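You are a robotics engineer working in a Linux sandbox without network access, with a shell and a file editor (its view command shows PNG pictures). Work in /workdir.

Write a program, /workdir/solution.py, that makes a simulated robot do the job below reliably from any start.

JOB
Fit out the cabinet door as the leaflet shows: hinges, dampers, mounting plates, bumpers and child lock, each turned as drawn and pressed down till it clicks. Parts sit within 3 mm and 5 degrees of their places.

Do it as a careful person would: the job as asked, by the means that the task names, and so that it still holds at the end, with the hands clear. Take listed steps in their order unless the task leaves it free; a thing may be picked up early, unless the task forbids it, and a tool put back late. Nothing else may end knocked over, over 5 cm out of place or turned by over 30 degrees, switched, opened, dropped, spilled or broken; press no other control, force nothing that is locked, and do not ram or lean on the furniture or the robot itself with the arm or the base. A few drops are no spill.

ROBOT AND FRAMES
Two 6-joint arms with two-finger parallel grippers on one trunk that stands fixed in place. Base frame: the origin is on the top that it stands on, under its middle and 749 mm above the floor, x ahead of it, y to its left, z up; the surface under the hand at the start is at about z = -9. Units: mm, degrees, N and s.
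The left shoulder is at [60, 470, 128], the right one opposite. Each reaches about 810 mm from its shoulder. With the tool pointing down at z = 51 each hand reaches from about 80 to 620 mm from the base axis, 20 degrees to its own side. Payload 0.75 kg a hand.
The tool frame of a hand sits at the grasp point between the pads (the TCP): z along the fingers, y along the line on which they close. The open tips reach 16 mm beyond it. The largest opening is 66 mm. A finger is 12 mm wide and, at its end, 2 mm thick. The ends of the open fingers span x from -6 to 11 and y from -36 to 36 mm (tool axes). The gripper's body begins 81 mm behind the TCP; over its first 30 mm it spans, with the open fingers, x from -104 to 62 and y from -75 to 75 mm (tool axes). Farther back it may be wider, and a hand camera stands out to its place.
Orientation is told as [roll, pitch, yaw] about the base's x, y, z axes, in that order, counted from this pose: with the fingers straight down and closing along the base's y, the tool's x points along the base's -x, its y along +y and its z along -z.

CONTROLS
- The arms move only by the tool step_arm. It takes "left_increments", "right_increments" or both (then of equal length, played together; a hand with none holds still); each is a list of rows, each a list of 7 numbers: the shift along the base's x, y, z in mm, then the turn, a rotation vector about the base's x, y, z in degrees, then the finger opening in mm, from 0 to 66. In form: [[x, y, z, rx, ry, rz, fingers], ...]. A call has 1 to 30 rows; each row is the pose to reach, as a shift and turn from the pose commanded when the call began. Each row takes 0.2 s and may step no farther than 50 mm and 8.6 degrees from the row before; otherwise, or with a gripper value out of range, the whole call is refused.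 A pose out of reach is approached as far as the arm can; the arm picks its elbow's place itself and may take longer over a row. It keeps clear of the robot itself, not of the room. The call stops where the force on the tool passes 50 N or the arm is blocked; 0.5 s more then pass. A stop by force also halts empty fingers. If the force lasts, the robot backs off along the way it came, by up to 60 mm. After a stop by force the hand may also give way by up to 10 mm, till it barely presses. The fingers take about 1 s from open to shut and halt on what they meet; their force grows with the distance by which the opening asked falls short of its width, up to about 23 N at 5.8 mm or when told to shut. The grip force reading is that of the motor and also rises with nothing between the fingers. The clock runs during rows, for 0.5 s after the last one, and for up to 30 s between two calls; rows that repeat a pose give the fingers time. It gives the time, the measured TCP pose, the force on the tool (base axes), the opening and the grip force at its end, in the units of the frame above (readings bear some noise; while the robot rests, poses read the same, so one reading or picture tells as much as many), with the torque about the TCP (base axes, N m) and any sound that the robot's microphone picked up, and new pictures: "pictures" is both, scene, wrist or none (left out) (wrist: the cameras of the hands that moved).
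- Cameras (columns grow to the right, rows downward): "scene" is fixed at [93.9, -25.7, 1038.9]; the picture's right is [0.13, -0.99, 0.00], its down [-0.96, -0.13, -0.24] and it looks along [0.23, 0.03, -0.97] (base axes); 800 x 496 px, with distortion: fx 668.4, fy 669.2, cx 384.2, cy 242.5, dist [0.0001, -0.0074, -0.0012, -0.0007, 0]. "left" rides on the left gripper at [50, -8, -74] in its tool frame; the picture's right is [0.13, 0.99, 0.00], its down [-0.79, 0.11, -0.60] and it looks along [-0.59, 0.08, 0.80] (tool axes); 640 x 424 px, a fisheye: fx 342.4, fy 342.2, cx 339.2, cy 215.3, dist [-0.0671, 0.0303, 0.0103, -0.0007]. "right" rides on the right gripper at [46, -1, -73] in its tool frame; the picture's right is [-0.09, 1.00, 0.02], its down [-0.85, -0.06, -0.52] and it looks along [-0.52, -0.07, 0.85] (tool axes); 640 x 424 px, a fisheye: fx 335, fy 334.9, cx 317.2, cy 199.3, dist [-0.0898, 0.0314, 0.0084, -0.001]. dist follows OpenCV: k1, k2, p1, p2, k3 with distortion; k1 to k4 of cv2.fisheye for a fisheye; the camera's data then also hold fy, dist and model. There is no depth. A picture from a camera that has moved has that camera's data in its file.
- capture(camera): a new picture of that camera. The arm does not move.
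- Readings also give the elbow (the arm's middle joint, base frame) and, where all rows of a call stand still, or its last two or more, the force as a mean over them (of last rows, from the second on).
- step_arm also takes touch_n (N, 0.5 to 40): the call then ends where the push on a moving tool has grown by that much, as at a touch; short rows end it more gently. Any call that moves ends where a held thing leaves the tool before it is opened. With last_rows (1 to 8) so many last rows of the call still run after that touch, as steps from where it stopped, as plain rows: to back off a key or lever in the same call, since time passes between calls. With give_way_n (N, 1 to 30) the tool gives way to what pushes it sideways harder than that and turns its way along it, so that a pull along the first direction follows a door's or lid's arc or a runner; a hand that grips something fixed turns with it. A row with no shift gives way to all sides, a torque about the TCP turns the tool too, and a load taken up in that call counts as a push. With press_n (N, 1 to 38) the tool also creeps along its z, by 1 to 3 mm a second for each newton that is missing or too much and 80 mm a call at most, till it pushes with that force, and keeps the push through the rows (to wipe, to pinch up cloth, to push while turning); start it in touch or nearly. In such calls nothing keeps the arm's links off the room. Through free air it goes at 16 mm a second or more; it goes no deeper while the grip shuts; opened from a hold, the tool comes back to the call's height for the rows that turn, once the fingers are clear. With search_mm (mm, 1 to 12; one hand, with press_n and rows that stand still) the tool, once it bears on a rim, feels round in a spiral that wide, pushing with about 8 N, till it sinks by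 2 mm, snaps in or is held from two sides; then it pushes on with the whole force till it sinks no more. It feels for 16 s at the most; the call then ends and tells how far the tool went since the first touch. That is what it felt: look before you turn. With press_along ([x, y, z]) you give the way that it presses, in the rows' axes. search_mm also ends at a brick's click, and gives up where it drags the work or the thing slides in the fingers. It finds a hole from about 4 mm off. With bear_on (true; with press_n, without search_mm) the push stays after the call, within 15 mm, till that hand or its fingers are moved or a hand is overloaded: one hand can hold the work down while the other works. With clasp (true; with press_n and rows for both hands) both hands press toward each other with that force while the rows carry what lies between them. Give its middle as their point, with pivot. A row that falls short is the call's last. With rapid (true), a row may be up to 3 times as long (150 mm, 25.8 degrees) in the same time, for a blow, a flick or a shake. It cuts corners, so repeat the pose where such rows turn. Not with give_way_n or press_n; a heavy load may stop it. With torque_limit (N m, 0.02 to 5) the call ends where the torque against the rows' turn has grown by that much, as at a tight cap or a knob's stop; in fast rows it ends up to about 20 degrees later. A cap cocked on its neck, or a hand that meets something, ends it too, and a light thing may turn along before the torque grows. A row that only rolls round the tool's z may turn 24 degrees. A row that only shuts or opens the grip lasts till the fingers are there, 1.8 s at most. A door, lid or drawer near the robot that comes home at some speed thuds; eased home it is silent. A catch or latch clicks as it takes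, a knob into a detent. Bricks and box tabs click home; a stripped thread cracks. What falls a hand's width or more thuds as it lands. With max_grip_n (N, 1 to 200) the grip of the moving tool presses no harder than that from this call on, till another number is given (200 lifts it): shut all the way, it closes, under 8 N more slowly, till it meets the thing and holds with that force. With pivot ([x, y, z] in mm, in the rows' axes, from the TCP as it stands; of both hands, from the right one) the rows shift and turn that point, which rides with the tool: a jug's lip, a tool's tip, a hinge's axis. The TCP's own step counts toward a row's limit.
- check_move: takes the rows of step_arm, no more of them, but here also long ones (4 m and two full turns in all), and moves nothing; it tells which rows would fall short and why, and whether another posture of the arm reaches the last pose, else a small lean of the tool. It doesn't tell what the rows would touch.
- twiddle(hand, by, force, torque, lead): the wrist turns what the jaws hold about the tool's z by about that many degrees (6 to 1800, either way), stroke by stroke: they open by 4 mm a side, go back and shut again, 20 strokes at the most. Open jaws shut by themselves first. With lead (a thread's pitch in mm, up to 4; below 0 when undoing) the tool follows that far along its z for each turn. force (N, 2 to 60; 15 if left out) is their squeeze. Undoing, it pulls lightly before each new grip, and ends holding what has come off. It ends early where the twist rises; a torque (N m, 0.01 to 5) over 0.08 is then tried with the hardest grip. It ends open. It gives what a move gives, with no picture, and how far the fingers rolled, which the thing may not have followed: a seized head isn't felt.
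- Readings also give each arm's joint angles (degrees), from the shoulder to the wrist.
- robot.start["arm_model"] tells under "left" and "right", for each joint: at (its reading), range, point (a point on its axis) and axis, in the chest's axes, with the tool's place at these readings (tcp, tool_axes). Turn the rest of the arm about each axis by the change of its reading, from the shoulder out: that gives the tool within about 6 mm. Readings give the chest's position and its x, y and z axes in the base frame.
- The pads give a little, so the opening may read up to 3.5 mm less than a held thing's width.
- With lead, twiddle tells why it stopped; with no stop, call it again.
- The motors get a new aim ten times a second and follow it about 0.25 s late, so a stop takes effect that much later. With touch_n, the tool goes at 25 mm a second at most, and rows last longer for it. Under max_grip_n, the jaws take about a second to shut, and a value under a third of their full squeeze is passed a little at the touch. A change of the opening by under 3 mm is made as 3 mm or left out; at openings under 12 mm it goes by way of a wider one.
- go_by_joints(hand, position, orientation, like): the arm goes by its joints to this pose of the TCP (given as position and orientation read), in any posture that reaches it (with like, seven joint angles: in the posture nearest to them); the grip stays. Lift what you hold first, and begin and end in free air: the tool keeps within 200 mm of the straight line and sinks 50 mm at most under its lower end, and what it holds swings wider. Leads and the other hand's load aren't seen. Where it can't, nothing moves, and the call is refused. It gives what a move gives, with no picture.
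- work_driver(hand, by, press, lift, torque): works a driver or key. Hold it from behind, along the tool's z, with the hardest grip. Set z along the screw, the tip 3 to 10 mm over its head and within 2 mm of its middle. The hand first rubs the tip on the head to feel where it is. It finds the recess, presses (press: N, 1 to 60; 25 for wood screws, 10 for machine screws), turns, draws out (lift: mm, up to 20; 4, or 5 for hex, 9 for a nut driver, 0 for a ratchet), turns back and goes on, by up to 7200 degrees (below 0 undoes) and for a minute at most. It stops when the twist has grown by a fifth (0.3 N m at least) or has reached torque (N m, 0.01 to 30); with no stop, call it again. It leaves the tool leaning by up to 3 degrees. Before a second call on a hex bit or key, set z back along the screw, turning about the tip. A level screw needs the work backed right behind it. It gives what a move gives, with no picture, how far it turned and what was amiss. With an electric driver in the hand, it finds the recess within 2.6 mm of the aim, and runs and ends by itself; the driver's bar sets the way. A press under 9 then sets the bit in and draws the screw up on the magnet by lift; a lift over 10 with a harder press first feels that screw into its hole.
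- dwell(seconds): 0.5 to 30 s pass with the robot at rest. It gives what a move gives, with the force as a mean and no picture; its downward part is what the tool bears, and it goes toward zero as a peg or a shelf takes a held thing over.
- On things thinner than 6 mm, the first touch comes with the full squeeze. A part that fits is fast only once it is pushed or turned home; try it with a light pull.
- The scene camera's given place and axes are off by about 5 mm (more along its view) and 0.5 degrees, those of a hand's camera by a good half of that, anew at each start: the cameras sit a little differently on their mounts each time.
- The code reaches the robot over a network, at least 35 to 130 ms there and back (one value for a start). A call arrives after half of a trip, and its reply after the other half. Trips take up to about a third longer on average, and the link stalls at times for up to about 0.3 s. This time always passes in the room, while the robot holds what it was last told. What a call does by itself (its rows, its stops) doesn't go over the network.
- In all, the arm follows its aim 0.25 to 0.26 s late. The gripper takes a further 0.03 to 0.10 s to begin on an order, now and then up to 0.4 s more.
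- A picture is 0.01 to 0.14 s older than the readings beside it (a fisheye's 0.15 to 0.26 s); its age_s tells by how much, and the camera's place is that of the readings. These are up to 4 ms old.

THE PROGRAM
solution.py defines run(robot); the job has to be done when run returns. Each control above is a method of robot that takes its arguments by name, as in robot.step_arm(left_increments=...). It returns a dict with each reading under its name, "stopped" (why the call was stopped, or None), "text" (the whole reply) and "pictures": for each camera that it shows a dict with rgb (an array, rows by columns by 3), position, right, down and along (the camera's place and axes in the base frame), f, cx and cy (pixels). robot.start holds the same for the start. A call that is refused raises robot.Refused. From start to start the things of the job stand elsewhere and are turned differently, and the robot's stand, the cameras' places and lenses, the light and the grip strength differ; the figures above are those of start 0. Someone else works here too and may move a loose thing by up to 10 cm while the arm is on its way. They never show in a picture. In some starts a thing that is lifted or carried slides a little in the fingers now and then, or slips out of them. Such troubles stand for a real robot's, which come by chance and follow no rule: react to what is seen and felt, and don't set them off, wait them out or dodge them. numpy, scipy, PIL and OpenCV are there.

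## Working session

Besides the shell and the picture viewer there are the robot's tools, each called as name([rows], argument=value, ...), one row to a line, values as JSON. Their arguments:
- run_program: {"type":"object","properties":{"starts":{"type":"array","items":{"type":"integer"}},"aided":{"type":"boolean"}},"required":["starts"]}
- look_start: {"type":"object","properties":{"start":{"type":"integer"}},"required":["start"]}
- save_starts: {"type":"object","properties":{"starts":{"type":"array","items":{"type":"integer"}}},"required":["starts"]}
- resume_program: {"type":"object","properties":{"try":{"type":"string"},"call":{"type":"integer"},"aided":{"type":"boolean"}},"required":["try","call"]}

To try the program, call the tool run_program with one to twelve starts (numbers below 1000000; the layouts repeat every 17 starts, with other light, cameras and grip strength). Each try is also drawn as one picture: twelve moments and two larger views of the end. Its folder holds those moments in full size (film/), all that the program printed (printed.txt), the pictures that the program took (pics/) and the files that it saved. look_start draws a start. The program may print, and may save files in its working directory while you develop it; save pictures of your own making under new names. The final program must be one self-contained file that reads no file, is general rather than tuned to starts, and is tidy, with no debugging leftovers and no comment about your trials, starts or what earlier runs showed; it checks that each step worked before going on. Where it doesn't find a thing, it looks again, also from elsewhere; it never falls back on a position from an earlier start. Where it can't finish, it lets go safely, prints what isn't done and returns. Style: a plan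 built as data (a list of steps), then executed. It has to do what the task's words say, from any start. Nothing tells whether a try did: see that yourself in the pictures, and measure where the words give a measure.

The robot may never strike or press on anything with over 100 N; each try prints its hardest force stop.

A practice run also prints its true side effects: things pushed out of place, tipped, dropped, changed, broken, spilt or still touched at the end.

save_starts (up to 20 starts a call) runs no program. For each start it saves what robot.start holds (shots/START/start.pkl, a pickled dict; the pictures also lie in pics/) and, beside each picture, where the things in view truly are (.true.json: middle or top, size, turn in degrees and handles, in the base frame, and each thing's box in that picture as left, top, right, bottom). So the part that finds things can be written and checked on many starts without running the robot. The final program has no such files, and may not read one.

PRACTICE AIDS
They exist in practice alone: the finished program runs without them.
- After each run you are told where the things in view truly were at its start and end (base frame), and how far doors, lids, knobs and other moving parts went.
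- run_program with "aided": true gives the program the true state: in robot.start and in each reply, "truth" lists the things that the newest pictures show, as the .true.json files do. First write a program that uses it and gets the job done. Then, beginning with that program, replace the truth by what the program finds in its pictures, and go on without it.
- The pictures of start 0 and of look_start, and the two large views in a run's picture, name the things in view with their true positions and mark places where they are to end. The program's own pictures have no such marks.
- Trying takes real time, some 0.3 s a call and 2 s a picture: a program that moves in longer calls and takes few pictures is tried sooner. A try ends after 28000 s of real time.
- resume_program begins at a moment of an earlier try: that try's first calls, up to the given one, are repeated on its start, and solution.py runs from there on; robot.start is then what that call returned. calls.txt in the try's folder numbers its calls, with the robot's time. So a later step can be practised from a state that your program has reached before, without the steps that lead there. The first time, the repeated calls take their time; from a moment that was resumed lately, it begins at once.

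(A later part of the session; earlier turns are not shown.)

```bash
cd /workdir && cat src/10_geometry.py src/20_solids.py src/30_models.py
```

```text
import copy
import functools
import itertools
from dataclasses import dataclass, field

import cv2
import numpy as np
from scipy.spatial import ConvexHull
from scipy.spatial.transform import Rotation

# ---------------------------------------------------------------- geometry

X, Y, Z = np.eye(3)


def unit(v):
    return v / np.maximum(np.linalg.norm(v, axis=-1, keepdims=True), 1e-12)


def turn(axis, degrees):
    """Rotation matrix about an axis."""
    return cv2.Rodrigues(np.asarray(axis, float) * np.radians(degrees))[0]


def rotvec(rotation):
    """Rotation vector, in radians."""
    return Rotation.from_matrix(rotation).as_rotvec()


def angle(a, b):
    """Degrees between two directions."""
    return np.degrees(np.arccos(np.clip(unit(a) @ unit(b), -1, 1)))


def pose(rotation=None, position=(0, 0, 0)):
    result = np.eye(4)
    if rotation is not None:
        result[:3, :3] = rotation
    result[:3, 3] = position
    return result


def inverse(T):
    return pose(T[:3, :3].T, -T[:3, :3].T @ T[:3, 3])


def apply(T, points):
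    return np.asarray(points, float) @ T[:3, :3].T + T[:3, 3]


def shifted(T, offset):
    return pose(T[:3, :3], T[:3, 3] + offset)


def nudged(T, step):
    """T shifted (mm) and turned (radians) along its own axes."""
    return T @ pose(cv2.Rodrigues(np.asarray(step[3:6], float))[0], step[:3])


def offset_of(T, base):
    """The step that nudges base into T."""
    relative = inverse(base) @ T
    return np.r_[relative[:3, 3], rotvec(relative[:3, :3])]


def apart(A, B):
    """Millimetres and degrees between two poses."""
    step = offset_of(A, B)
    return np.linalg.norm(step[:3]), np.degrees(np.linalg.norm(step[3:]))


def heading(T):
    return np.degrees(np.arctan2(T[1, 0], T[0, 0]))


def stiffness(mm, degrees, axes=np.eye(3)):
    """Information matrix of a pose known to so many mm and degrees along the rows of axes."""
    weights = 1 / np.r_[np.ones(3) * mm, np.radians(np.ones(3) * degrees)] ** 2
    both = np.kron(np.eye(2), axes)
    return both.T @ np.diag(weights) @ both


# ---------------------------------------------------------------- solids

class Solid:
    """A convex piece of a thing; bevel is the radius of its edges."""

    def __init__(self, points, material, bevel=0.0):
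        hull = ConvexHull(np.asarray(points, float))
        self.points = hull.points[hull.vertices]
        self.planes = np.unique(hull.equations.round(5), axis=0)
        self.material = material
        self.bevel = bevel

    def scaled(self, scale):
        other = copy.copy(self)
        other.points, other.planes = self.points * scale, self.planes * (1, 1, 1, scale)
        return other

    def distance(self, points):
        """Lower bound of the distance to the solid, negative inside."""
        return (points @ self.planes[:, :3].T + self.planes[:, 3]).max(-1)

    def hides(self, points, eye, margin):
        """Whether the solid, grown by margin, lies between each point and the eye."""
        start = points @ self.planes[:, :3].T + self.planes[:, 3] - margin
        rate = (eye - points) @ self.planes[:, :3].T
        crossing = -start / np.where(abs(rate) < 1e-9, 1e-9, rate)
        enter = np.where(rate <= -1e-9, crossing, 0).max(1)
        leave = np.where(rate > -1e-9, crossing, 1).min(1)
        return leave > enter

    def edges(self):
        """Ends and adjoining face normals of each edge."""
        hull = ConvexHull(self.points)
        for face, neighbours in enumerate(hull.neighbors):
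            for corner, other in enumerate(neighbours):
                first, second = hull.equations[[face, other], :3]
                if other > face and first @ second < 0.9999:
                    yield (*hull.points[np.delete(hull.simplices[face], corner)], first, second)


def box(x, y, z, material, bevel=0.0, chamfer=0.0):
    low, high = np.array([sorted(x), sorted(y), sorted(z)], float).T
    insets = chamfer * (1 - np.eye(3))
    corners = [c for inset in insets for c in itertools.product(*zip(low + inset, high - inset))]
    return Solid(np.unique(corners, axis=0), material, bevel)


def circle(centre, radius, normal=Z, count=32):
    a = np.linspace(0, 2 * np.pi, count, endpoint=False)[:, None]
    return np.asarray(centre, float) + radius * (np.cos(a) * X + np.sin(a) * np.cross(normal, X))


def rectangle(x, y, z):
    return np.array([(x[0], y[0], z), (x[1], y[0], z), (x[1], y[1], z), (x[0], y[1], z)], float)


def rod(start, end, radius, material, bevel=0.0, chamfer=0.0):
    """A cylinder, chamfered at its end."""
    start, end = np.array(start, float), np.array(end, float)
    axis = unit(end - start)
    count = 32 if radius > 6 else 16
    rings = [(start, radius), (end - chamfer * axis, radius), (end, radius - chamfer)]
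    points = np.vstack([circle(centre, r, axis, count) for centre, r in rings])
    return Solid(np.unique(points.round(6), axis=0), material, bevel)


class Shape:
    """Convex solids and flat marks (outline, normal, material), sampled along their edges."""

    def __init__(self, solids, marks=(), spacing=1.0):
        self.solids, self.marks = solids, marks
        self.corners = np.vstack([s.points for s in self.solids])
        self.centre = (self.corners.min(0) + self.corners.max(0)) / 2
        self.half = self.corners.max(0) - self.centre
        self.radius = np.linalg.norm(self.corners - self.centre, axis=1).max()
        samples = [self._exposed(solid, spacing) for solid in self.solids]
        for loop, normal, _ in self.marks:
            sides = [(a, b, normal, normal) for a, b in zip(loop, np.roll(loop, -1, axis=0))]
            samples.append(self._sample(sides, spacing, 0.0))
        table = np.vstack(samples)
        self.points, self.tangents, self.first, self.second = (table[:, i:i + 3] for i in (0, 3, 6, 9))
        self.lengths, self.bevels = table[:, 12], table[:, 13]
        bend = (self.first * self.second).sum(1)
        self.flat = bend > 0.99999
        self.sharp = self.flat | (bend < 0.8)
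        sparse = self.points[np.unique((self.points / 3).round(), axis=0, return_index=True)[1]]
        self.cloud = np.c_[sparse, np.zeros(len(sparse))]

    def scaled(self, scale):
        other = copy.copy(self)
        for name in ("corners", "centre", "half", "radius", "points", "lengths", "bevels", "cloud"):
            setattr(other, name, getattr(self, name) * scale)
        other.solids = [solid.scaled(scale) for solid in self.solids]
        other.marks = [(loop * scale, normal, material) for loop, normal, material in self.marks]
        return other

    @staticmethod
    def _sample(edges, spacing, bevel):
        rows = []
        for a, b, first, second in edges:
            length = np.linalg.norm(b - a)
            count = max(1, round(length / spacing))
            points = a + (np.arange(count)[:, None] + 0.5) / count * (b - a)
            common = np.r_[(b - a) / length, first, second, length / count, bevel]
            rows.append(np.c_[points, np.tile(common, (count, 1))])
        return np.vstack(rows)

    def _exposed(self, solid, spacing):
        """Edge samples of a solid, without those that are buried or run flush into another."""
        table = self._sample(solid.edges(), spacing, solid.bevel)
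        points, first, second = table[:, :3], table[:, 6:9], table[:, 9:12]

        def buried(probes):
            inside = [other.distance(probes) < 0 for other in self.solids if other is not solid]
            return np.any(inside + [np.zeros(len(probes), bool)], axis=0)

        outer, one, two = (buried(points + 0.15 * unit(way)) for way in (first + second, first - second, second - first))
        crease = outer & (one != two)
        table[crease, 13] = 0
        return table[crease | ~(outer | one | two)]

    def distance(self, points):
        return np.min([solid.distance(points) for solid in self.solids], axis=0)

    def hides(self, points, eye, margin):
        return np.any([solid.hides(points, eye, margin) for solid in self.solids], axis=0)

    def outline(self, eye):
        """Indices and places of the edge samples seen from eye, and which of them are contours."""
        sight = unit(eye - self.points)
        first, second = (sight * self.first).sum(1), (sight * self.second).sum(1)
        contour = (first > 0) != (second > 0)
        index = np.flatnonzero(contour | (self.sharp & (np.minimum(first, second) > 0.12)))
        index = index[~self.hides(self.points[index] + 0.4 * sight[index], eye, -0.04)]
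        first, second = self.first[index], self.second[index]
        middle = (first + second) / (1 + (first * second).sum(1, keepdims=True))
        across = unit(np.cross(self.tangents[index], sight[index]))
        across *= np.sign((across * middle).sum(1, keepdims=True))
        outward = np.where(contour[index, None], across, unit(middle))
        return index, self.points[index] + self.bevels[index, None] * (outward - middle), contour[index]


# ---------------------------------------------------------------- the things, in mm at nominal size

DOOR_TOP, BOARD_TOP = 21.0, 24.0
CUP_BORES = [(-90.0, 92.5), (90.0, 92.5)]
BUMPER_BORES = [(-132.0, -98.0), (132.0, -98.0)]
LOCK_BORE = (0.0, -85.0)


def bores(holes, height):
    return [(circle((x, y, height), r, count=32 if r > 6 else 16), Z, "hole") for x, y, r in holes]


def hinge_holes(x, y):
    return [(x, y, 17.3), (x - 22.5, y - 9.5, 3.7), (x + 22.5, y - 9.5, 3.7)]


def lock_holes(x, y):
    return [(x - 16, y, 4.8), (x + 16, y, 2.7)]


def door_model():
    """Origin on the table under its middle; the hinges sit along +y."""
    solids = [box((-150, 150), (-115, 115), (2, 16), "white")]
    for side in (-1, 1):
        solids += [box((-150, 150), (side * 58, side * 115), (16, DOOR_TOP), "white"),
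                   box((side * 93.1, side * 150), (-58, 58), (16, DOOR_TOP), "white")]
    holes = lock_holes(*LOCK_BORE) + [(x, y, 2.4) for x, y in BUMPER_BORES]
    holes += [hole for centre in CUP_BORES for hole in hinge_holes(*centre)]
    return solids, bores(holes, DOOR_TOP) + [(rectangle((-35, 35), (-14, 10), 16), Z, "blue")]


def board_model():
    solids = [box((-90, 90), (-110, 110), (2, BOARD_TOP), "wood"),
              box((33, 51), (-12.3, 2.5), (BOARD_TOP, 36), "wood")]
    holes = [(-50, -5, 8.8), (-50, -75, 3.2)]
    return solids, bores(holes, BOARD_TOP) + [(rectangle((36, 48), (-9.3, -0.5), 36), Z, "hole")]


def hinge_model():
    """Origin under the flange, on the cup's axis; the arm's channel faces +y."""
    wing = [circle((x, y, z), 7, count=16) for x in (-24, 24) for y in (-11.9, -6.9) for z in (0, 2)]
    solids = [rod((0, 0, 0), (0, 0, -11), 17.2, "steel", chamfer=1.2),
              rod((0, 0, 0), (0, 0, 2), 18.3, "steel"),
              Solid(np.vstack(wing), "steel"),
              box((-6.8, 6.8), (3.2, 13.2), (2, 10.8), "grey"),
              box((-8.9, 8.9), (3.0, 16.6), (10.8, 64.6), "steel", 0.8),
              box((-8.9, 8.9), (16.6, 22.3), (17, 21.7), "steel", 0.5)]
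    marks = [(rectangle((-6.4, 6.4), (-14.3, -3.5), 2), Z, "hole")]
    marks += [(circle((0, 3, z), 3.2, -Y, 16), -Y, "hole") for z in (34.7, 53.1)]
    for side in (-1, 1):
        solids += [rod((side * 22.5, -9.5, 0), (side * 22.5, -9.5, -10.2), 3.7, "steel", chamfer=0.8),
                   box((side * 6.1, side * 8.9), (16.6, 22.3), (21.7, 66), "steel", 0.5)]
        marks.append((circle((side * 22.5, -9.5, 2.5), 3.7, Z, 16), Z, "steel"))
    return solids, marks


def damper_model():
    """Origin under the middle of the body; the plunger points along +y."""
    solids = [box((-11.9, 11.9), (-8.95, 8.95), (0, 19.2), "grey", chamfer=2.5),
              box((-6, 6), (-2.9, 6.9), (-7.4, 0), "grey", 0.6),
              rod((0, 8.95, 13.4), (0, 12.5, 13.4), 3.9, "orange", 0.5)]
    return solids, [(rectangle((-4.1, 4.1), (0.85, 8.15), 19.3), Z, "orange")]


def plate_model():
    """Origin under the stem; the dowels point along +y."""
    solids = [box((-5.35, 5.35), (-3.7, 3.7), (0, 52), "steel", 0.7),
              box((-24.8, 24.8), (3.7, 6.3), (22.2, 42.2), "steel", 0.7)]
    solids += [rod((x, 6.3, 32.2), (x, 16.6, 32.2), 4, "white", chamfer=0.8) for x in (-16, 16)]
    return solids, []


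def bumper_model():
    """Origin under the head."""
    return [rod((0, 0, 0), (0, 0, 9), 6.9, "brown", chamfer=0.8),
            rod((0, 0, 0), (0, 0, -8), 2.45, "brown", chamfer=0.9)], []


def lock_model():
    """Origin under the middle of the body; the hook points along -y."""
    hook = [(x, y, z) for x in (-7.8, 7.8) for y, z in ((1.9, 30), (-10.7, 30), (-2.1, 40), (1.9, 40))]
    return [box((-23, 23), (-13, 13), (0, 16), "white", chamfer=2.6),
            rod((-16, 0, 0), (-16, 0, -10), 4.7, "white", chamfer=0.9),
            rod((16, 0, 0), (16, 0, -10), 2.7, "white", chamfer=0.9),
            box((-7.8, 7.8), (-2.1, 1.9), (16, 30), "red"), Solid(hook, "red")], []


FINGER_SECTIONS = [(15.85, -1.57, 8.42, -0.05, 1.7), (-42, -22.4, 19.8, 5.76, 27.5),
                   (-51, -26, 28, 6.6, 31.5), (-66, -28, 30, 8, 34)]


def finger_pair(gap, sections):
    """A stretch of both fingers in the tool frame; a section is z, two x and two distances from the opening."""
    return [Solid([(x, 0.2 + side * (gap / 2 + y), z) for z, x0, x1, y0, y1 in sections
                   for x in (x0, x1) for y in (y0, y1)], "black") for side in (-1, 1)]


def fingers(gap):
    return finger_pair(gap, FINGER_SECTIONS[:2])


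def finger_roots(gap):
    return finger_pair(gap, FINGER_SECTIONS[1:])


@functools.cache
def hand_cloud(gap):
    """Points all over the hand in the tool frame, each with the radius that it stands for."""
    rows = []
    for z in (15.85, 13, 10, 7, 4, 0, -4, -8, -13, -18, -24, -30, -36, -42, -51, -58, -66):
        x0, x1, y0, y1 = (np.interp(z, *np.array(FINGER_SECTIONS)[::-1, [0, i]].T) for i in range(1, 5))
        rows += [(x, 0.2 + side * (gap / 2 + y), z, max(0, -z / 20))
                 for side in (-1, 1) for x in np.linspace(x0, x1, 5) for y in (y0, y1)]
    blocks = [((-30, 24), (-70, 70), (-86, -106)), ((50, 62), (-14, 14), (-78, -100)),
              ((-102, -40), (-16, 16), (-99, -135)), ((-30, 30), (-30, 30), (-120, -230)),
              ((-24, 24), (gap / 2 + 10, gap / 2 + 34), (-74, -74)), ((-24, 24), (-gap / 2 - 10, -gap / 2 - 34), (-74, -74))]
    for block in blocks:
        axes = [np.linspace(a, b, 1 + int(np.ceil(abs(b - a) / 18))) for a, b in block]
        rows += [(*p, 11) for p in itertools.product(*axes) if any(v in ends for v, ends in zip(p, block))]
    return np.array(rows)


MODELS = {"door": door_model, "board": board_model, "hinge": hinge_model, "damper": damper_model,
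          "plate": plate_model, "bumper": bumper_model, "lock": lock_model}


@functools.cache
def nominal_shape(kind):
    return Shape(*MODELS[kind](), spacing={"door": 3.0, "board": 3.0, "hinge": 1.5, "plate": 1.5, "lock": 1.5}.get(kind, 1.0))
```

```bash
cd /workdir && cat src/40_vision.py src/50_kinematics.py
```

```text
# ---------------------------------------------------------------- pictures

class View:
    """A fisheye picture with the camera's pose; screens are (shape, pose, margin) that block the sight."""

    def __init__(self, picture, side, joints, gap):
        self.side, self.joints, self.gap = side, joints, gap
        self.tool, self.camera, self.screens = np.eye(4), np.eye(4), []
        self.rgb = np.asarray(picture["rgb"])
        self.focal = np.array([picture["f"], picture["fy"]])
        self.middle = np.array([picture["cx"], picture["cy"]])
        self.distortion = np.r_[np.asarray(picture["dist"], float)[3::-1], 1]
        self.smooth = cv2.GaussianBlur(self.rgb.astype(np.float32), (0, 0), 0.7)
        self.grain = 0.3 + 1.5 * np.median(abs(self.rgb - self.smooth))
        self.field = self._lit_field()

    def _lit_field(self):
        """The pixels inside the lens's image circle."""
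        _, labels = cv2.connectedComponents((self.smooth.max(2) < 12).astype(np.uint8))
        corners = labels[[0, 0, -1, -1], [0, -1, 0, -1]]
        dark = np.isin(labels, corners[corners > 0]).astype(np.uint8)
        return cv2.dilate(dark, np.ones((21, 21), np.uint8)) == 0

    def varied(self, **changes):
        other = copy.copy(self)
        vars(other).update(changes)
        return other

    @property
    def eye(self):
        return self.camera[:3, 3]

    def project(self, points):
        local = (points - self.eye) @ self.camera[:3, :3]
        radius = np.maximum(np.hypot(local[..., 0], local[..., 1]), 1e-9)
        theta = np.minimum(np.arctan2(radius, local[..., 2]), 1.6)
        bent = theta * np.polyval(self.distortion, theta ** 2)
        return self.middle + self.focal * local[..., :2] * (bent / radius)[..., None]

    def rays(self, pixels):
        flat = (np.asarray(pixels, float) - self.middle) / self.focal
        bent = theta = np.maximum(np.linalg.norm(flat, axis=-1, keepdims=True), 1e-9)
        for _ in range(8):
            theta = bent / np.polyval(self.distortion, theta ** 2)
        return np.concatenate([flat / bent * np.sin(theta), np.cos(theta)], -1) @ self.camera[:3, :3].T

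    def on_plane(self, pixels, height):
        rays = self.rays(pixels)
        return self.eye + rays * (height - self.eye[2]) / np.minimum(rays[..., 2:], -1e-3)

    def sees(self, points, border=4):
        """Which points lie in the picture and behind no screen."""
        pixels = self.project(points).round().astype(int)
        size = np.array(self.field.shape[::-1])
        seen = ((pixels >= border) & (pixels < size - border)).all(1)
        seen[seen] = self.field[pixels[seen, 1], pixels[seen, 0]]
        for shape, T, margin in self.screens:
            back = inverse(T)
            seen[seen] = ~shape.hides(apply(back, points[seen]), apply(back, self.eye), margin)
        return seen

    def colours(self, pixels):
        """Colours at a two-dimensional array of pixel positions."""
        return cv2.remap(self.smooth, pixels.astype(np.float32), None, cv2.INTER_LINEAR,
                         borderMode=cv2.BORDER_REPLICATE)


class Trace:
    """The visible edges of a shape in one view, and the picture's edges beside them."""

    def __init__(self, shape, T, view, reach):
        self.view = view
        index, points, contour = shape.outline(apply(inverse(T), view.eye))
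        seen = view.sees(apply(T, points))
        self.index, self.points, self.contour = index[seen], points[seen], contour[seen]
        self.pixels = view.project(apply(T, self.points))
        along = view.project(apply(T, self.points + 0.1 * shape.tangents[self.index])) - self.pixels
        span = np.linalg.norm(along, axis=1) * 10 * shape.lengths[self.index]
        self.weights = np.minimum(span, 6) / 6 * np.where(self.contour | shape.flat[self.index], 1, 0.4)
        self.normals = unit(along)[:, ::-1] * (1, -1)
        if len(self.points):
            self._search(unit(along), int(reach))

    def _search(self, along, reach):
        """Finds the strongest edges on each sample's normal that run the way the model's does."""
        steps = np.arange(-reach - 2, reach + 3)
        line = self.pixels[:, None] + steps[:, None] * self.normals[:, None]
        before, centre, after = (self.view.colours(line + side * along[:, None]) for side in (-1.5, 0, 1.5))
        profile = (before + centre + after) / 3
        across = np.linalg.norm(profile[:, 2:] - profile[:, :-2], axis=2) / 2
        lengthwise = np.linalg.norm(after - before, axis=2)[:, 2:-2] / 3
        left, peak, right = across[:, :-2], across[:, 1:-1], across[:, 2:]
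        floor = 0.025 * profile[:, 2:-2].mean(2) + 0.8 * self.view.grain
        strength = peak ** 2 / (peak ** 2 + floor ** 2 + 4 * lengthwise ** 2) * ((peak >= left) & (peak > right))
        place = steps[2:-2] + np.clip(0.5 * (right - left) / np.maximum(2 * peak - left - right, 1e-6), -0.5, 0.5)
        best = np.argsort(-strength, axis=1)[:, :4]
        self.strengths = np.take_along_axis(strength, best, 1)
        self.places = np.take_along_axis(place, best, 1)

    def moved(self, T):
        """Pixels by which each sample has moved along its normal at another pose."""
        return ((self.view.project(apply(T, self.points)) - self.pixels) * self.normals).sum(1)

    def match(self, moved, width):
        """Distance to each sample's best edge, and how well that edge agrees (0 to 1)."""
        errors = self.places - moved[:, None]
        merits = self.strengths / (1 + (errors / width) ** 2) ** 2
        rows, best = np.arange(len(errors)), merits.argmax(1)
        return errors[rows, best], merits[rows, best]

    def jacobian(self, T):
        """Motion of the samples for a nudge of the pose."""
        places = apply(T, self.points)
        slope = np.stack([((self.view.project(places + 0.05 * axis) - self.pixels) * self.normals).sum(1) / 0.05
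                          for axis in T[:3, :3].T], 1)
        return np.c_[slope, np.cross(self.points, slope)]


@dataclass
class Fit:
    pose: np.ndarray
    score: float = 0.0        # share of the visible edges that the pictures confirm
    support: float = 0.0      # amount of confirmed edge
    information: np.ndarray = field(default_factory=lambda: np.zeros((6, 6)))


def fit_shape(shape, T, views, prior, reaches=(10, 6, 3, 2), anchor=None):
    """Moves a shape until its edges lie on those of the pictures; prior ties it to anchor."""
    anchor = T if anchor is None else anchor
    for reach in reaches:
        traces = [t for t in (Trace(shape, T, view, reach) for view in views) if len(t.points)]
        if not traces:
            return Fit(T)
        slopes = np.vstack([trace.jacobian(T) for trace in traces])
        weights = np.concatenate([trace.weights for trace in traces])
        for width in np.maximum(reach * np.array([1.0, 0.8, 0.6, 0.5]), 1.5):
            errors, merits = np.hstack([trace.match(trace.moved(T), width) for trace in traces])
            weighted = slopes.T * (weights * merits / (0.4 * width) ** 2)
            information = weighted @ slopes
            T = nudged(T, np.linalg.solve(information + prior, weighted @ errors - prior @ offset_of(T, anchor)))
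    support = weights @ np.concatenate([trace.match(trace.moved(T), 2.0)[1] for trace in traces])
    return Fit(T, support / (weights.sum() + 1), support, information)


def swung(shape, T, view, span=40):
    """The pose, swung about the camera by up to span pixels to where its edges agree best."""
    trace = Trace(shape, T, view, 1.4 * span)
    if not len(trace.points):
        return T
    shifts = np.array(list(itertools.product(range(-span, span + 1, 3), repeat=2)))
    best = max(shifts, key=lambda shift: trace.weights @ trace.match(trace.normals @ shift, 4.0)[1])
    middle = trace.pixels.mean(0)
    rotation = cv2.Rodrigues(np.cross(view.rays(middle), view.rays(middle + best)))[0]
    return pose(rotation, view.eye - rotation @ view.eye) @ T


# ---------------------------------------------------------------- arm model and its calibration

SIDES = {"left": -1.0, "right": 1.0}
TOOL_DOWN = np.diag([-1.0, 1.0, -1.0])


def read_tool(reply, side):
    rotation = Rotation.from_euler("xyz", reply[side + "_orientation"], degrees=True).as_matrix()
    return pose(rotation @ TOOL_DOWN, reply[side + "_position"])


class Linkage:
    """The six joints of one arm (degrees), with the elbow up and the wrist bent downward."""

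    UPPER, FORE, HAND, SPAN, CRANK = 305.9, 300.0, 199.8, 600.2, 11.3
    LOW = np.array([-100, -45, 27, -125, 14, -168.0])
    HIGH = np.array([120, 66, 166, 125, 119, 168.0])

    def __init__(self, side):
        self.sign = SIDES[side]
        self.shoulder = np.array([60, -470 * self.sign, 128.0])

    def chain(self, q):
        """The tool's pose, and a point and the direction of each joint's axis."""
        waist = turn(Z, self.sign * q[0])
        elbow = self.shoulder + waist @ turn(Y, q[1] + self.CRANK)[:, 2] * self.UPPER
        forearm = waist @ turn(Y, q[1] + q[2]) @ turn(Z, self.sign * q[3])
        wrist = elbow + forearm[:, 2] * self.FORE
        hand = forearm @ turn(Y, q[4]) @ turn(Z, self.sign * q[5])
        points = [self.shoulder, self.shoulder, elbow, wrist, wrist, wrist]
        axes = [self.sign * Z, waist[:, 1], waist[:, 1], self.sign * forearm[:, 2], forearm[:, 1], self.sign * hand[:, 2]]
        return pose(hand, wrist + hand[:, 2] * self.HAND), np.array(points), np.array(axes)

    def tool(self, q):
        return self.chain(q)[0]

    def jacobian(self, q, point=(0, 0, 0)):
        """Millimetres and degrees that a point of the tool moves for a degree of each joint."""
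        T, points, axes = self.chain(q)
        return np.c_[np.radians(np.cross(axes, apply(T, point) - points)), axes].T

    def joints(self, T, longest=UPPER + FORE - 1e-6):
        wrist = T[:3, 3] - T[:3, 2] * self.HAND - self.shoulder
        reach = np.clip(np.linalg.norm(wrist), 50, longest)
        waist = np.degrees(np.arctan2(wrist[1], wrist[0]))
        bend = np.degrees(np.arccos((reach ** 2 - self.UPPER ** 2 - self.FORE ** 2) / (2 * self.UPPER * self.FORE)))
        lift = np.degrees(np.arccos((reach ** 2 + self.UPPER ** 2 - self.FORE ** 2) / (2 * self.UPPER * reach)))
        upper = angle(wrist, Z) - lift
        hand = (turn(Z, waist) @ turn(Y, upper + bend)).T @ T[:3, :3]
        roll, pitch, spin = np.degrees([np.arctan2(hand[1, 2], hand[0, 2]), np.arccos(np.clip(hand[2, 2], -1, 1)),
                                        np.arctan2(hand[2, 1], -hand[2, 0])])
        return np.array([self.sign * waist, upper - self.CRANK, bend + self.CRANK,
                         self.sign * roll, pitch, self.sign * spin])

    def margin(self, q):
        """Degrees left to the nearest limit."""
        return min((q - self.LOW).min(), (self.HIGH - q).min())


@dataclass
class Sighting:
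    """A slab's pose in a hand camera, measured at one posture and assumed scale."""
    side: str
    joints: np.ndarray
    slab: str
    relative: np.ndarray
    scale: float
    information: np.ndarray
    linear: tuple = None


class Calibration:
    """Least-squares estimate of the arms' errors, the things' scale and the slabs' places on the table."""

    def __init__(self, start):
        self.blocks, self.sightings = {}, []
        self.values, self.expected, self.spreads = np.zeros((3, 0))
        self.linkages = {side: Linkage(side) for side in SIDES}
        self.mounts = {}
        for side in SIDES:
            picture = start["pictures"][side]
            axes = Rotation.from_matrix(np.array([picture[k] for k in ("right", "down", "along")]).T).as_matrix()
            self.mounts[side] = inverse(read_tool(start, side)) @ pose(axes, picture["position"])
            self.declare(side + " joints", np.zeros(6), [1.5, 1.5, 1.5, 3, 3, 4])
            self.declare(side + " stand", np.zeros(5), [4, 4, 2, 0.006, 0.006])
            self.declare(side + " mount", np.zeros(6), [0.2, 0.2, 0.4, 0.002, 0.002, 0.001])
        self.declare("table", [-5], [15])
        self.declare("scale", [1], [0.06])

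    def declare(self, name, expected, spreads):
        self.blocks[name] = np.arange(len(expected)) + len(self.values)
        self.values = np.r_[self.values, expected]
        self.expected = np.r_[self.expected, expected]
        self.spreads = np.r_[self.spreads, spreads]

    def __getitem__(self, name):
        return self.values[self.blocks[name]]

    def stand(self, side):
        shoulder, error = self.linkages[side].shoulder, self[side + " stand"]
        return nudged(pose(None, shoulder), np.r_[error, 0]) @ pose(None, -shoulder)

    def tool(self, side, joints):
        """The tool's true pose at these joint readings."""
        return self.stand(side) @ self.linkages[side].tool(joints + self[side + " joints"])

    def joints(self, side, T):
        """The joint readings that put the tool truly at T."""
        return self.linkages[side].joints(inverse(self.stand(side)) @ T) - self[side + " joints"]

    def mount(self, side):
        return nudged(np.eye(4), self[side + " mount"]) @ self.mounts[side]

    def slab(self, name):
        x, y, yaw = self[name]
        return pose(turn(Z, yaw), (x, y, self["table"][0]))

    def _error(self, sighting):
        camera = self.tool(sighting.side, sighting.joints) @ self.mount(sighting.side)
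        seen = pose(sighting.relative[:3, :3], sighting.relative[:3, 3] * self["scale"][0] / sighting.scale)
        return offset_of(self.slab(sighting.slab), camera @ seen)

    def _linearise(self, sighting):
        names = [sighting.side + end for end in (" joints", " stand", " mount")] + ["table", "scale", sighting.slab]
        index = np.concatenate([self.blocks[name] for name in names])
        error, columns = self._error(sighting), []
        for i in index:
            self.values[i] += 1e-4
            columns.append((self._error(sighting) - error) / 1e-4)
            self.values[i] -= 1e-4
        slopes = np.array(columns).T
        sighting.linear = index, slopes, error - slopes @ self.values[index]

    def add(self, side, joints, slab, camera, fit, scale):
        lever = apply(inverse(fit.pose), camera[:3, 3])
        carry = np.block([[np.eye(3), np.cross(np.eye(3), lever)], [np.zeros((3, 3)), np.eye(3)]])
        noise = carry @ np.linalg.inv(stiffness(0.25, 0.08)) @ carry.T
        information = fit.information @ np.linalg.inv(np.eye(6) + noise @ fit.information)
        self.sightings.append(Sighting(side, joints, slab, inverse(camera) @ fit.pose, scale, information))
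        early = sum(s.side == side for s in self.sightings) <= 12
        for robust in (False, True, True):
            for sighting in self.sightings[0 if early else -1:]:
                self._linearise(sighting)
            self._solve(robust)

    def _solve(self, robust):
        matrix, vector = np.diag(self.spreads ** -2), self.expected * self.spreads ** -2
        for sighting in self.sightings:
            index, slopes, constant = sighting.linear
            error = slopes @ self.values[index] + constant
            weighted = slopes.T @ sighting.information / (1 + robust * (error @ sighting.information @ error) / 20)
            matrix[np.ix_(index, index)] += weighted @ slopes
            vector[index] -= weighted @ constant
        self.values = np.linalg.solve(matrix, vector)
```

```bash
cd /workdir && cat src/60_arm.py src/70_world.py src/72_calibrate.py
```

```text
# ---------------------------------------------------------------- moving an arm

class Trouble(Exception):
    """A step did not go as planned."""


class Arm:
    """One arm, moved by its true pose; its soft joints are led by their sag and friction."""

    GAINS = np.radians([43, 265, 227, 78, 37, 10.4]) * 1000      # N mm per degree

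    def __init__(self, robot, side, calibration):
        self.robot, self.side, self.calibration = robot, side, calibration
        self.linkage = calibration.linkages[side]
        self.reply = robot.start
        self.aim = read_tool(robot.start, side)
        self.opening = 66.0
        self.load = None
        self.ways = np.ones(6)
        self.learnt = {1: np.zeros(6), -1: np.zeros(6)}

    @property
    def joints(self):
        return self.linkage.joints(read_tool(self.reply, self.side))

    @property
    def tool(self):
        return self.pose_at(self.joints)

    @property
    def gap(self):
        return self.reply[self.side + "_finger_gap"]

    @property
    def force(self):
        return np.array(self.reply[self.side + "_wrist_force"])

    def solve(self, T):
        return self.calibration.joints(self.side, T)

    def pose_at(self, q):
        return self.calibration.tool(self.side, q)

    def raised(self, q, height):
        """The posture with the tool that much higher, drawn in where the arm is too short for it."""
        T = shifted(self.linkage.tool(q), height * Z)
        return np.clip(self.linkage.joints(T, self.linkage.SPAN), self.linkage.LOW, self.linkage.HIGH)

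    def anchor(self):
        """Makes the commanded pose known, by commanding one outright just above the present one."""
        self.aim = shifted(read_tool(self.reply, self.side), 12 * Z)
        orientation = Rotation.from_matrix(self.aim[:3, :3] @ TOOL_DOWN).as_euler("xyz", degrees=True)
        self.reply = self.robot.go_by_joints(hand=self.side, position=self.aim[:3, 3].tolist(),
                                             orientation=orientation.tolist(),
                                             like=self.reply[self.side + "_joint angles"])

    def lead(self, q, ways):
        """Degrees by which each joint's command has to lead it while it moves that way."""
        T, points, axes = self.linkage.chain(q)
        weights = [(1, 8, points[1:3].mean(0)), (2, 10, points[2:4].mean(0)), (4, 8, apply(T, -110 * Z))]
        load = sum((np.arange(6) <= last) * weight * (np.cross(centre - points, -Z) * axes).sum(1) / 1000
                   for last, weight, centre in weights)
        sag = load * [0, 0.145, 0.145, 0.65, 0.55, 0]
        friction = abs(load) * [0, 0.065, 0.05, 0, 0, 0] + [0.24, 0.2, 0.17, 0.06, 0.08, 0.2]
        return ways * friction - sag + np.where(ways > 0, self.learnt[1], self.learnt[-1])

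    def send(self, aims, **options):
        """Commands a row for each of these joint aims."""
        poses = [self.linkage.tool(q) for q in aims]
        for first in range(0, len(poses), 30):
            batch = poses[first:first + 30]
            rows = [np.r_[T[:3, 3] - self.aim[:3, 3], np.degrees(rotvec(T[:3, :3] @ self.aim[:3, :3].T)),
                          self.opening].tolist() for T in batch]
            self.reply = self.robot.step_arm(**{self.side + "_increments": rows}, **options)
            self.aim = batch[-1]
            if self.reply["stopped"]:
                self.aim = read_tool(self.reply, self.side)
                raise Trouble(f"the {self.side} arm stopped: {self.reply['stopped']}")

    def between(self, start, end, mm=40, degrees=7):
        """Evenly spaced postures after start, up to end, in steps that a row may take."""
        for count in itertools.count(1):
            steps = np.linspace(start, end, count + 1)
            poses = [self.linkage.tool(q) for q in steps]
            if all(np.less(apart(a, b), (mm, degrees)).all() for a, b in zip(poses, poses[1:])):
                return list(steps[1:])

    def follow(self, postures, mm=40, learn=False, **options):
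        """Moves through these postures; what it misses the last one by can improve the lead."""
        aims, before = [self.linkage.joints(self.aim)], self.joints
        for q in postures:
            moving = abs(q - before) > 0.03
            self.ways = np.where(moving, np.sign(q - before), self.ways)
            aims += self.between(aims[-1], q + self.lead(q, self.ways), mm)
            before = q
        self.send(aims[1:] + aims[-1:] * learn, **options)
        for way, learnt in self.learnt.items():
            learnt += (learn & moving & (self.ways == way)) * 0.4 * np.clip(before - self.joints, -0.4, 0.4)

    def slide(self, T, mm=12, **options):
        """Moves the tool along a straight line."""
        start, step = self.tool, offset_of(T, self.tool)
        count = 1 + int(np.linalg.norm(step[:3]) / mm)
        self.follow([self.solve(nudged(start, step * (i + 1) / count)) for i in range(count)], 25, **options)

    def grip(self, opening, **options):
        self.opening = float(np.clip(opening, 0, 66))
        self.send([self.linkage.joints(self.aim)] * 3, **options)

    def strain(self, q, force, point):
        """Degrees by which the joints give way while the tool pushes with this force at a point of its own."""
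        return np.degrees(force @ self.linkage.jacobian(q, point)[:3]) / self.GAINS


# ---------------------------------------------------------------- the work place

@dataclass(eq=False)
class Thing:
    """Something on the table; the pose of an arm's load is in the tool frame."""
    kind: str
    shape: Shape
    pose: np.ndarray

    @property
    def centre(self):
        return apply(self.pose, self.shape.centre)

    def clearance(self, cloud, far=25):
        """Distance to the nearest of these balls, up to far."""
        local = apply(inverse(self.pose), cloud[:, :3])
        near = (abs(local - self.shape.centre) - self.shape.half).max(1) - cloud[:, 3] < far
        return (self.shape.distance(local[near]) - cloud[near, 3]).min(initial=far)


@functools.cache
def finger_screen(gap):
    return Shape(fingers(gap) + finger_roots(gap), spacing=30)


def placed(cloud, T):
    return np.c_[apply(T, cloud[:, :3]), cloud[:, 3]]


class World:
    """What is known of the table, and the ways of looking at it and of moving over it."""

    CRUISE = 122.0

    def __init__(self, robot):
        self.robot = robot
        self.calibration = Calibration(robot.start)
        self.arms = [Arm(robot, side, self.calibration) for side in SIDES]
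        self.slabs, self.parts = {}, []
        stands = [rod((10, 0, -20), (10, 0, 900), 60, "black")]
        stands += [rod((60, y, -20), (60, y, 170), 85, "black") for y in (-470, 470)]
        self.fixtures = [Thing("robot", Shape([solid], spacing=500), np.eye(4)) for solid in stands]
        self.scale, self.shapes = 0.0, {}
        self.refresh()

    @property
    def table(self):
        return self.calibration["table"][0]

    @property
    def door(self):
        return next((slab for slab in self.slabs.values() if slab.kind == "door"), None)

    @property
    def things(self):
        return [*self.slabs.values(), *self.parts, *self.fixtures]

    def refresh(self):
        """Takes over the calibration's newest scale and places."""
        if abs(self.calibration["scale"][0] - self.scale) > 4e-4:
            self.scale = self.calibration["scale"][0]
            self.shapes = {kind: nominal_shape(kind).scaled(self.scale) for kind in MODELS}
        for name, slab in self.slabs.items():
            slab.shape, slab.pose = self.shapes[slab.kind], self.calibration.slab(name)

    def add_slab(self, kind, T):
        name = f"{kind} {len(self.calibration.blocks)}"
        self.calibration.declare(name, [T[0, 3], T[1, 3], heading(T)], [60, 60, 20])
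        self.slabs[name] = Thing(kind, self.shapes[kind], T)
        return name

    def name_of(self, slab):
        return next(name for name in self.slabs if self.slabs[name] is slab)

    def look(self, arm):
        arm.reply = self.robot.dwell(seconds=0.5)
        picture = self.robot.capture(camera=arm.side)["pictures"][arm.side]
        return self.posed(View(picture, arm.side, arm.joints, arm.gap))

    def posed(self, view):
        """The view, with its camera placed by the newest calibration."""
        view.tool = self.calibration.tool(view.side, view.joints)
        view.camera = view.tool @ self.calibration.mount(view.side)
        view.screens = [(finger_screen(round(view.gap)), view.tool, 1.0)]
        return view

    def sight(self, view, name, fit):
        """Feeds a slab's fit to the calibration."""
        self.calibration.add(view.side, view.joints, name, view.camera, fit, self.scale)
        self.refresh()
        self.posed(view)

    def clearance(self, cloud, ignore=()):
        """Distance from a cloud of balls to the table and to all that stands on it."""
        gaps = [thing.clearance(cloud) for thing in self.things if thing not in ignore]
        return min((cloud[:, 2] - cloud[:, 3]).min() - self.table, *gaps)

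    @staticmethod
    def cloud(arm):
        """The hand with its load, in the tool frame."""
        hand = hand_cloud(round(max(arm.gap, arm.opening)))
        return hand if arm.load is None else np.vstack([hand, placed(arm.load.shape.cloud, arm.load.pose)])

    def aloft(self, arm, q, height):
        """The posture, raised till all of the hand is that high over the table."""
        cloud = self.cloud(arm)
        for _ in range(4):
            lack = self.table + height - (apply(arm.pose_at(q), cloud[:, :3])[:, 2] - cloud[:, 3]).min()
            q = arm.raised(q, lack) if lack > 2 else q
        return q

    def route(self, arm, goal, height, by_home):
        start, end = self.aloft(arm, arm.joints, height), self.aloft(arm, goal, height)
        stops = [start, end]
        if by_home:
            stops[1:1] = [np.r_[q[0], -15, 105, 0, 90, q[5]] for q in stops]
        across = [self.aloft(arm, q, height) for a, b in itertools.pairwise(stops) for q in arm.between(a, b, 38, 6.5)]
        climbs = []
        for low, high in ((arm.joints, start), (goal, end)):
            rise = arm.pose_at(high)[2, 3] - arm.pose_at(low)[2, 3]
            climbs.append([arm.raised(low, h) for h in np.arange(22, rise, 22)])
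        return climbs[0] + [start] + across + climbs[1][::-1] + [goal]

    def travel(self, arm, goal):
        """Moves to a posture over the tops of the things."""
        cloud = self.cloud(arm)

        def room(postures):
            return min(self.clearance(placed(cloud, arm.pose_at(q))) for q in postures)

        needed = min(15, room([arm.joints, goal]) - 3)
        if apart(arm.tool, arm.pose_at(goal))[0] < 150 and room(arm.between(arm.joints, goal, 12, 5)) >= 22:
            return arm.follow([goal], 30)
        for height, by_home in ((self.CRUISE, False), (self.CRUISE + 60, False), (self.CRUISE, True)):
            postures = self.route(arm, goal, height, by_home)
            if room(postures) >= needed:
                return arm.follow(postures, 46)
        raise Trouble(f"the {arm.side} arm has no free way")

    def park(self, arm):
        self.travel(arm, np.array([-5.0, -15, 105, 0, 90, 0]))


# ---------------------------------------------------------------- finding the door and calibrating on it

def fit_mount(calibration, views):
    """Corrects a hand camera's place on its bracket by where it sees the open fingers."""
    side, shape = views[0].side, Shape(fingers(views[0].gap))
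    shape.lengths[shape.points[:, 2] < -38] = 0
    views = [view.varied(camera=calibration.mounts[side], screens=[]) for view in views]
    fits = [fit_shape(shape, pose(None, (x, y, 0)), views, stiffness(4, 0.4), (20, 12, 6, 3, 2), np.eye(4))
            for x in (-4, 0, 4) for y in (-4, 0, 4)]
    calibration.mounts[side] = inverse(max(fits, key=lambda fit: fit.score).pose) @ calibration.mounts[side]


def door_guesses(world, view):
    """Poses that the door may have, by each blue patch of its label's size."""
    red, _, blue = np.log(view.smooth + 8).transpose(2, 0, 1)
    blueness = cv2.GaussianBlur(blue - red, (0, 0), 1.5)
    mask = cv2.morphologyEx(blueness, cv2.MORPH_TOPHAT, np.ones((71, 71))) > 0.3
    mask = cv2.morphologyEx((mask & (blueness > 0.1)).astype(np.uint8), cv2.MORPH_CLOSE, np.ones((5, 5)))
    for outline in cv2.findContours(mask, cv2.RETR_EXTERNAL, cv2.CHAIN_APPROX_NONE)[0]:
        points = view.on_plane(outline[:, 0], world.table + 16)[:, :2].astype(np.float32)
        centre, size, yaw = cv2.minAreaRect(points)
        if 52 < max(size) < 92 and 16 < min(size) < 36 and cv2.contourArea(points) > 0.65 * size[0] * size[1]:
            for flip in (0, 180):
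                yield pose(turn(Z, yaw + flip + 90 * (size[1] > size[0])), (*centre, world.table)) @ pose(None, 2 * Y)


def spot_door(world, view):
    """The door's fit in one picture, from its label alone."""
    fits = [Fit(np.eye(4))]
    for T in door_guesses(world, view):
        for depth in (-0.08, 0, 0.08):
            guess = shifted(T, depth * (T[:3, 3] - view.eye))
            fits.append(fit_shape(world.shapes["door"], guess, [view], stiffness(25, 5), (24, 16, 10, 6, 3, 2), T))
    return max(fits, key=lambda fit: fit.support)


def viewpoint(world, arm, target, distance, yaw, lean=0.0, roll=0.0, row=18.0):
    """The tool's pose to look at a target; yaw counts from the arm's own direction, row from the fingers'."""
    outward = target - arm.linkage.shoulder
    rotation = turn(Z, np.degrees(np.arctan2(outward[1], outward[0]))) @ turn(Y, -lean) @ turn(X, roll) @ turn(Z, yaw) @ TOOL_DOWN
    aim = world.calibration.mount(arm.side)[:3, 3] + distance * turn(Y, -row)[:, 2]
    return pose(rotation, target - rotation @ aim)


def resight(world, view, least=60):
    """Improves the calibration with each slab that shows well in a view; returns those slabs."""
    seen = []
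    for name, slab in world.slabs.items():
        if Trace(slab.shape, slab.pose, view, 2).weights.sum() > least:
            fit = fit_shape(slab.shape, slab.pose, [view], stiffness(6, 1.5), (12, 8, 5, 3, 2))
            if fit.score > 0.5:
                world.sight(view, name, fit)
                seen.append(slab)
    return seen


def calibrate(world, arm):
    """Finds the door and learns the arm's errors by looking at it from many postures."""
    stances = [(300, 0, 10, 0), (250, 80, 0, 0), (270, 100, 30, 20), (230, 20, 25, 30),
               (340, -20, 35, 0), (230, -30, 20, -30), (270, -110, 30, -15), (250, -75, 0, 0)]
    views = []

    def look(target, stance):
        q = arm.solve(viewpoint(world, arm, np.array(target), *stance))
        world.travel(arm, world.aloft(arm, arm.raised(q, 0), world.CRUISE + 15))
        views.append(world.look(arm))
        return views[-1]

    places = [(320, 20, 0), (220, 0, 0), (420, 0, 0), (320, -200 * SIDES[arm.side], 0)]
    for target in [world.door.centre] + places if world.door else places:
        view = look(target, stances[0])
        fit_mount(world.calibration, views)
        fit = spot_door(world, world.posed(view))
        if fit.score > 0.6 and fit.support > 80:
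            break
    else:
        raise Trouble("the door is not to be seen")
    name = world.name_of(world.door) if world.door else world.add_slab("door", fit.pose)
    for stance in stances[1:]:
        look(fit.pose[:3, 3], stance)
    fit_mount(world.calibration, views)
    for view in map(world.posed, views):
        door = world.door
        guess = swung(door.shape, door.pose, view)
        fits = [spot_door(world, view), fit_shape(door.shape, guess, [view], stiffness(10, 3), (12, 8, 5, 3, 2))]
        fit = max((fit for fit in fits if apart(fit.pose, door.pose)[1] < 20), key=lambda fit: fit.support, default=None)
        if fit and fit.score > 0.55:
            world.sight(view, name, fit)
    return views


def overflight(world, arm):
    """Pictures from above of all of the table that the arm reaches."""
    rings = [(520, (70, 48, 26)), (425, (8, 32, 56, 80)), (320, (82, 54, 26, -2)), (215, (-4, 38, 80))]
    views = []
    for radius, bearings in rings:
        for bearing in bearings:
            facing = turn(Z, bearing * SIDES[arm.side])
            place = np.r_[(arm.linkage.shoulder + radius * facing[:, 0])[:2], world.table + 200]
            T = pose(facing @ turn(Y, 6) @ TOOL_DOWN, place)
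            if world.clearance(placed(world.cloud(arm), T)) >= 25:
                world.travel(arm, arm.raised(arm.solve(T), 0))
                views.append(world.look(arm))
    return views
```

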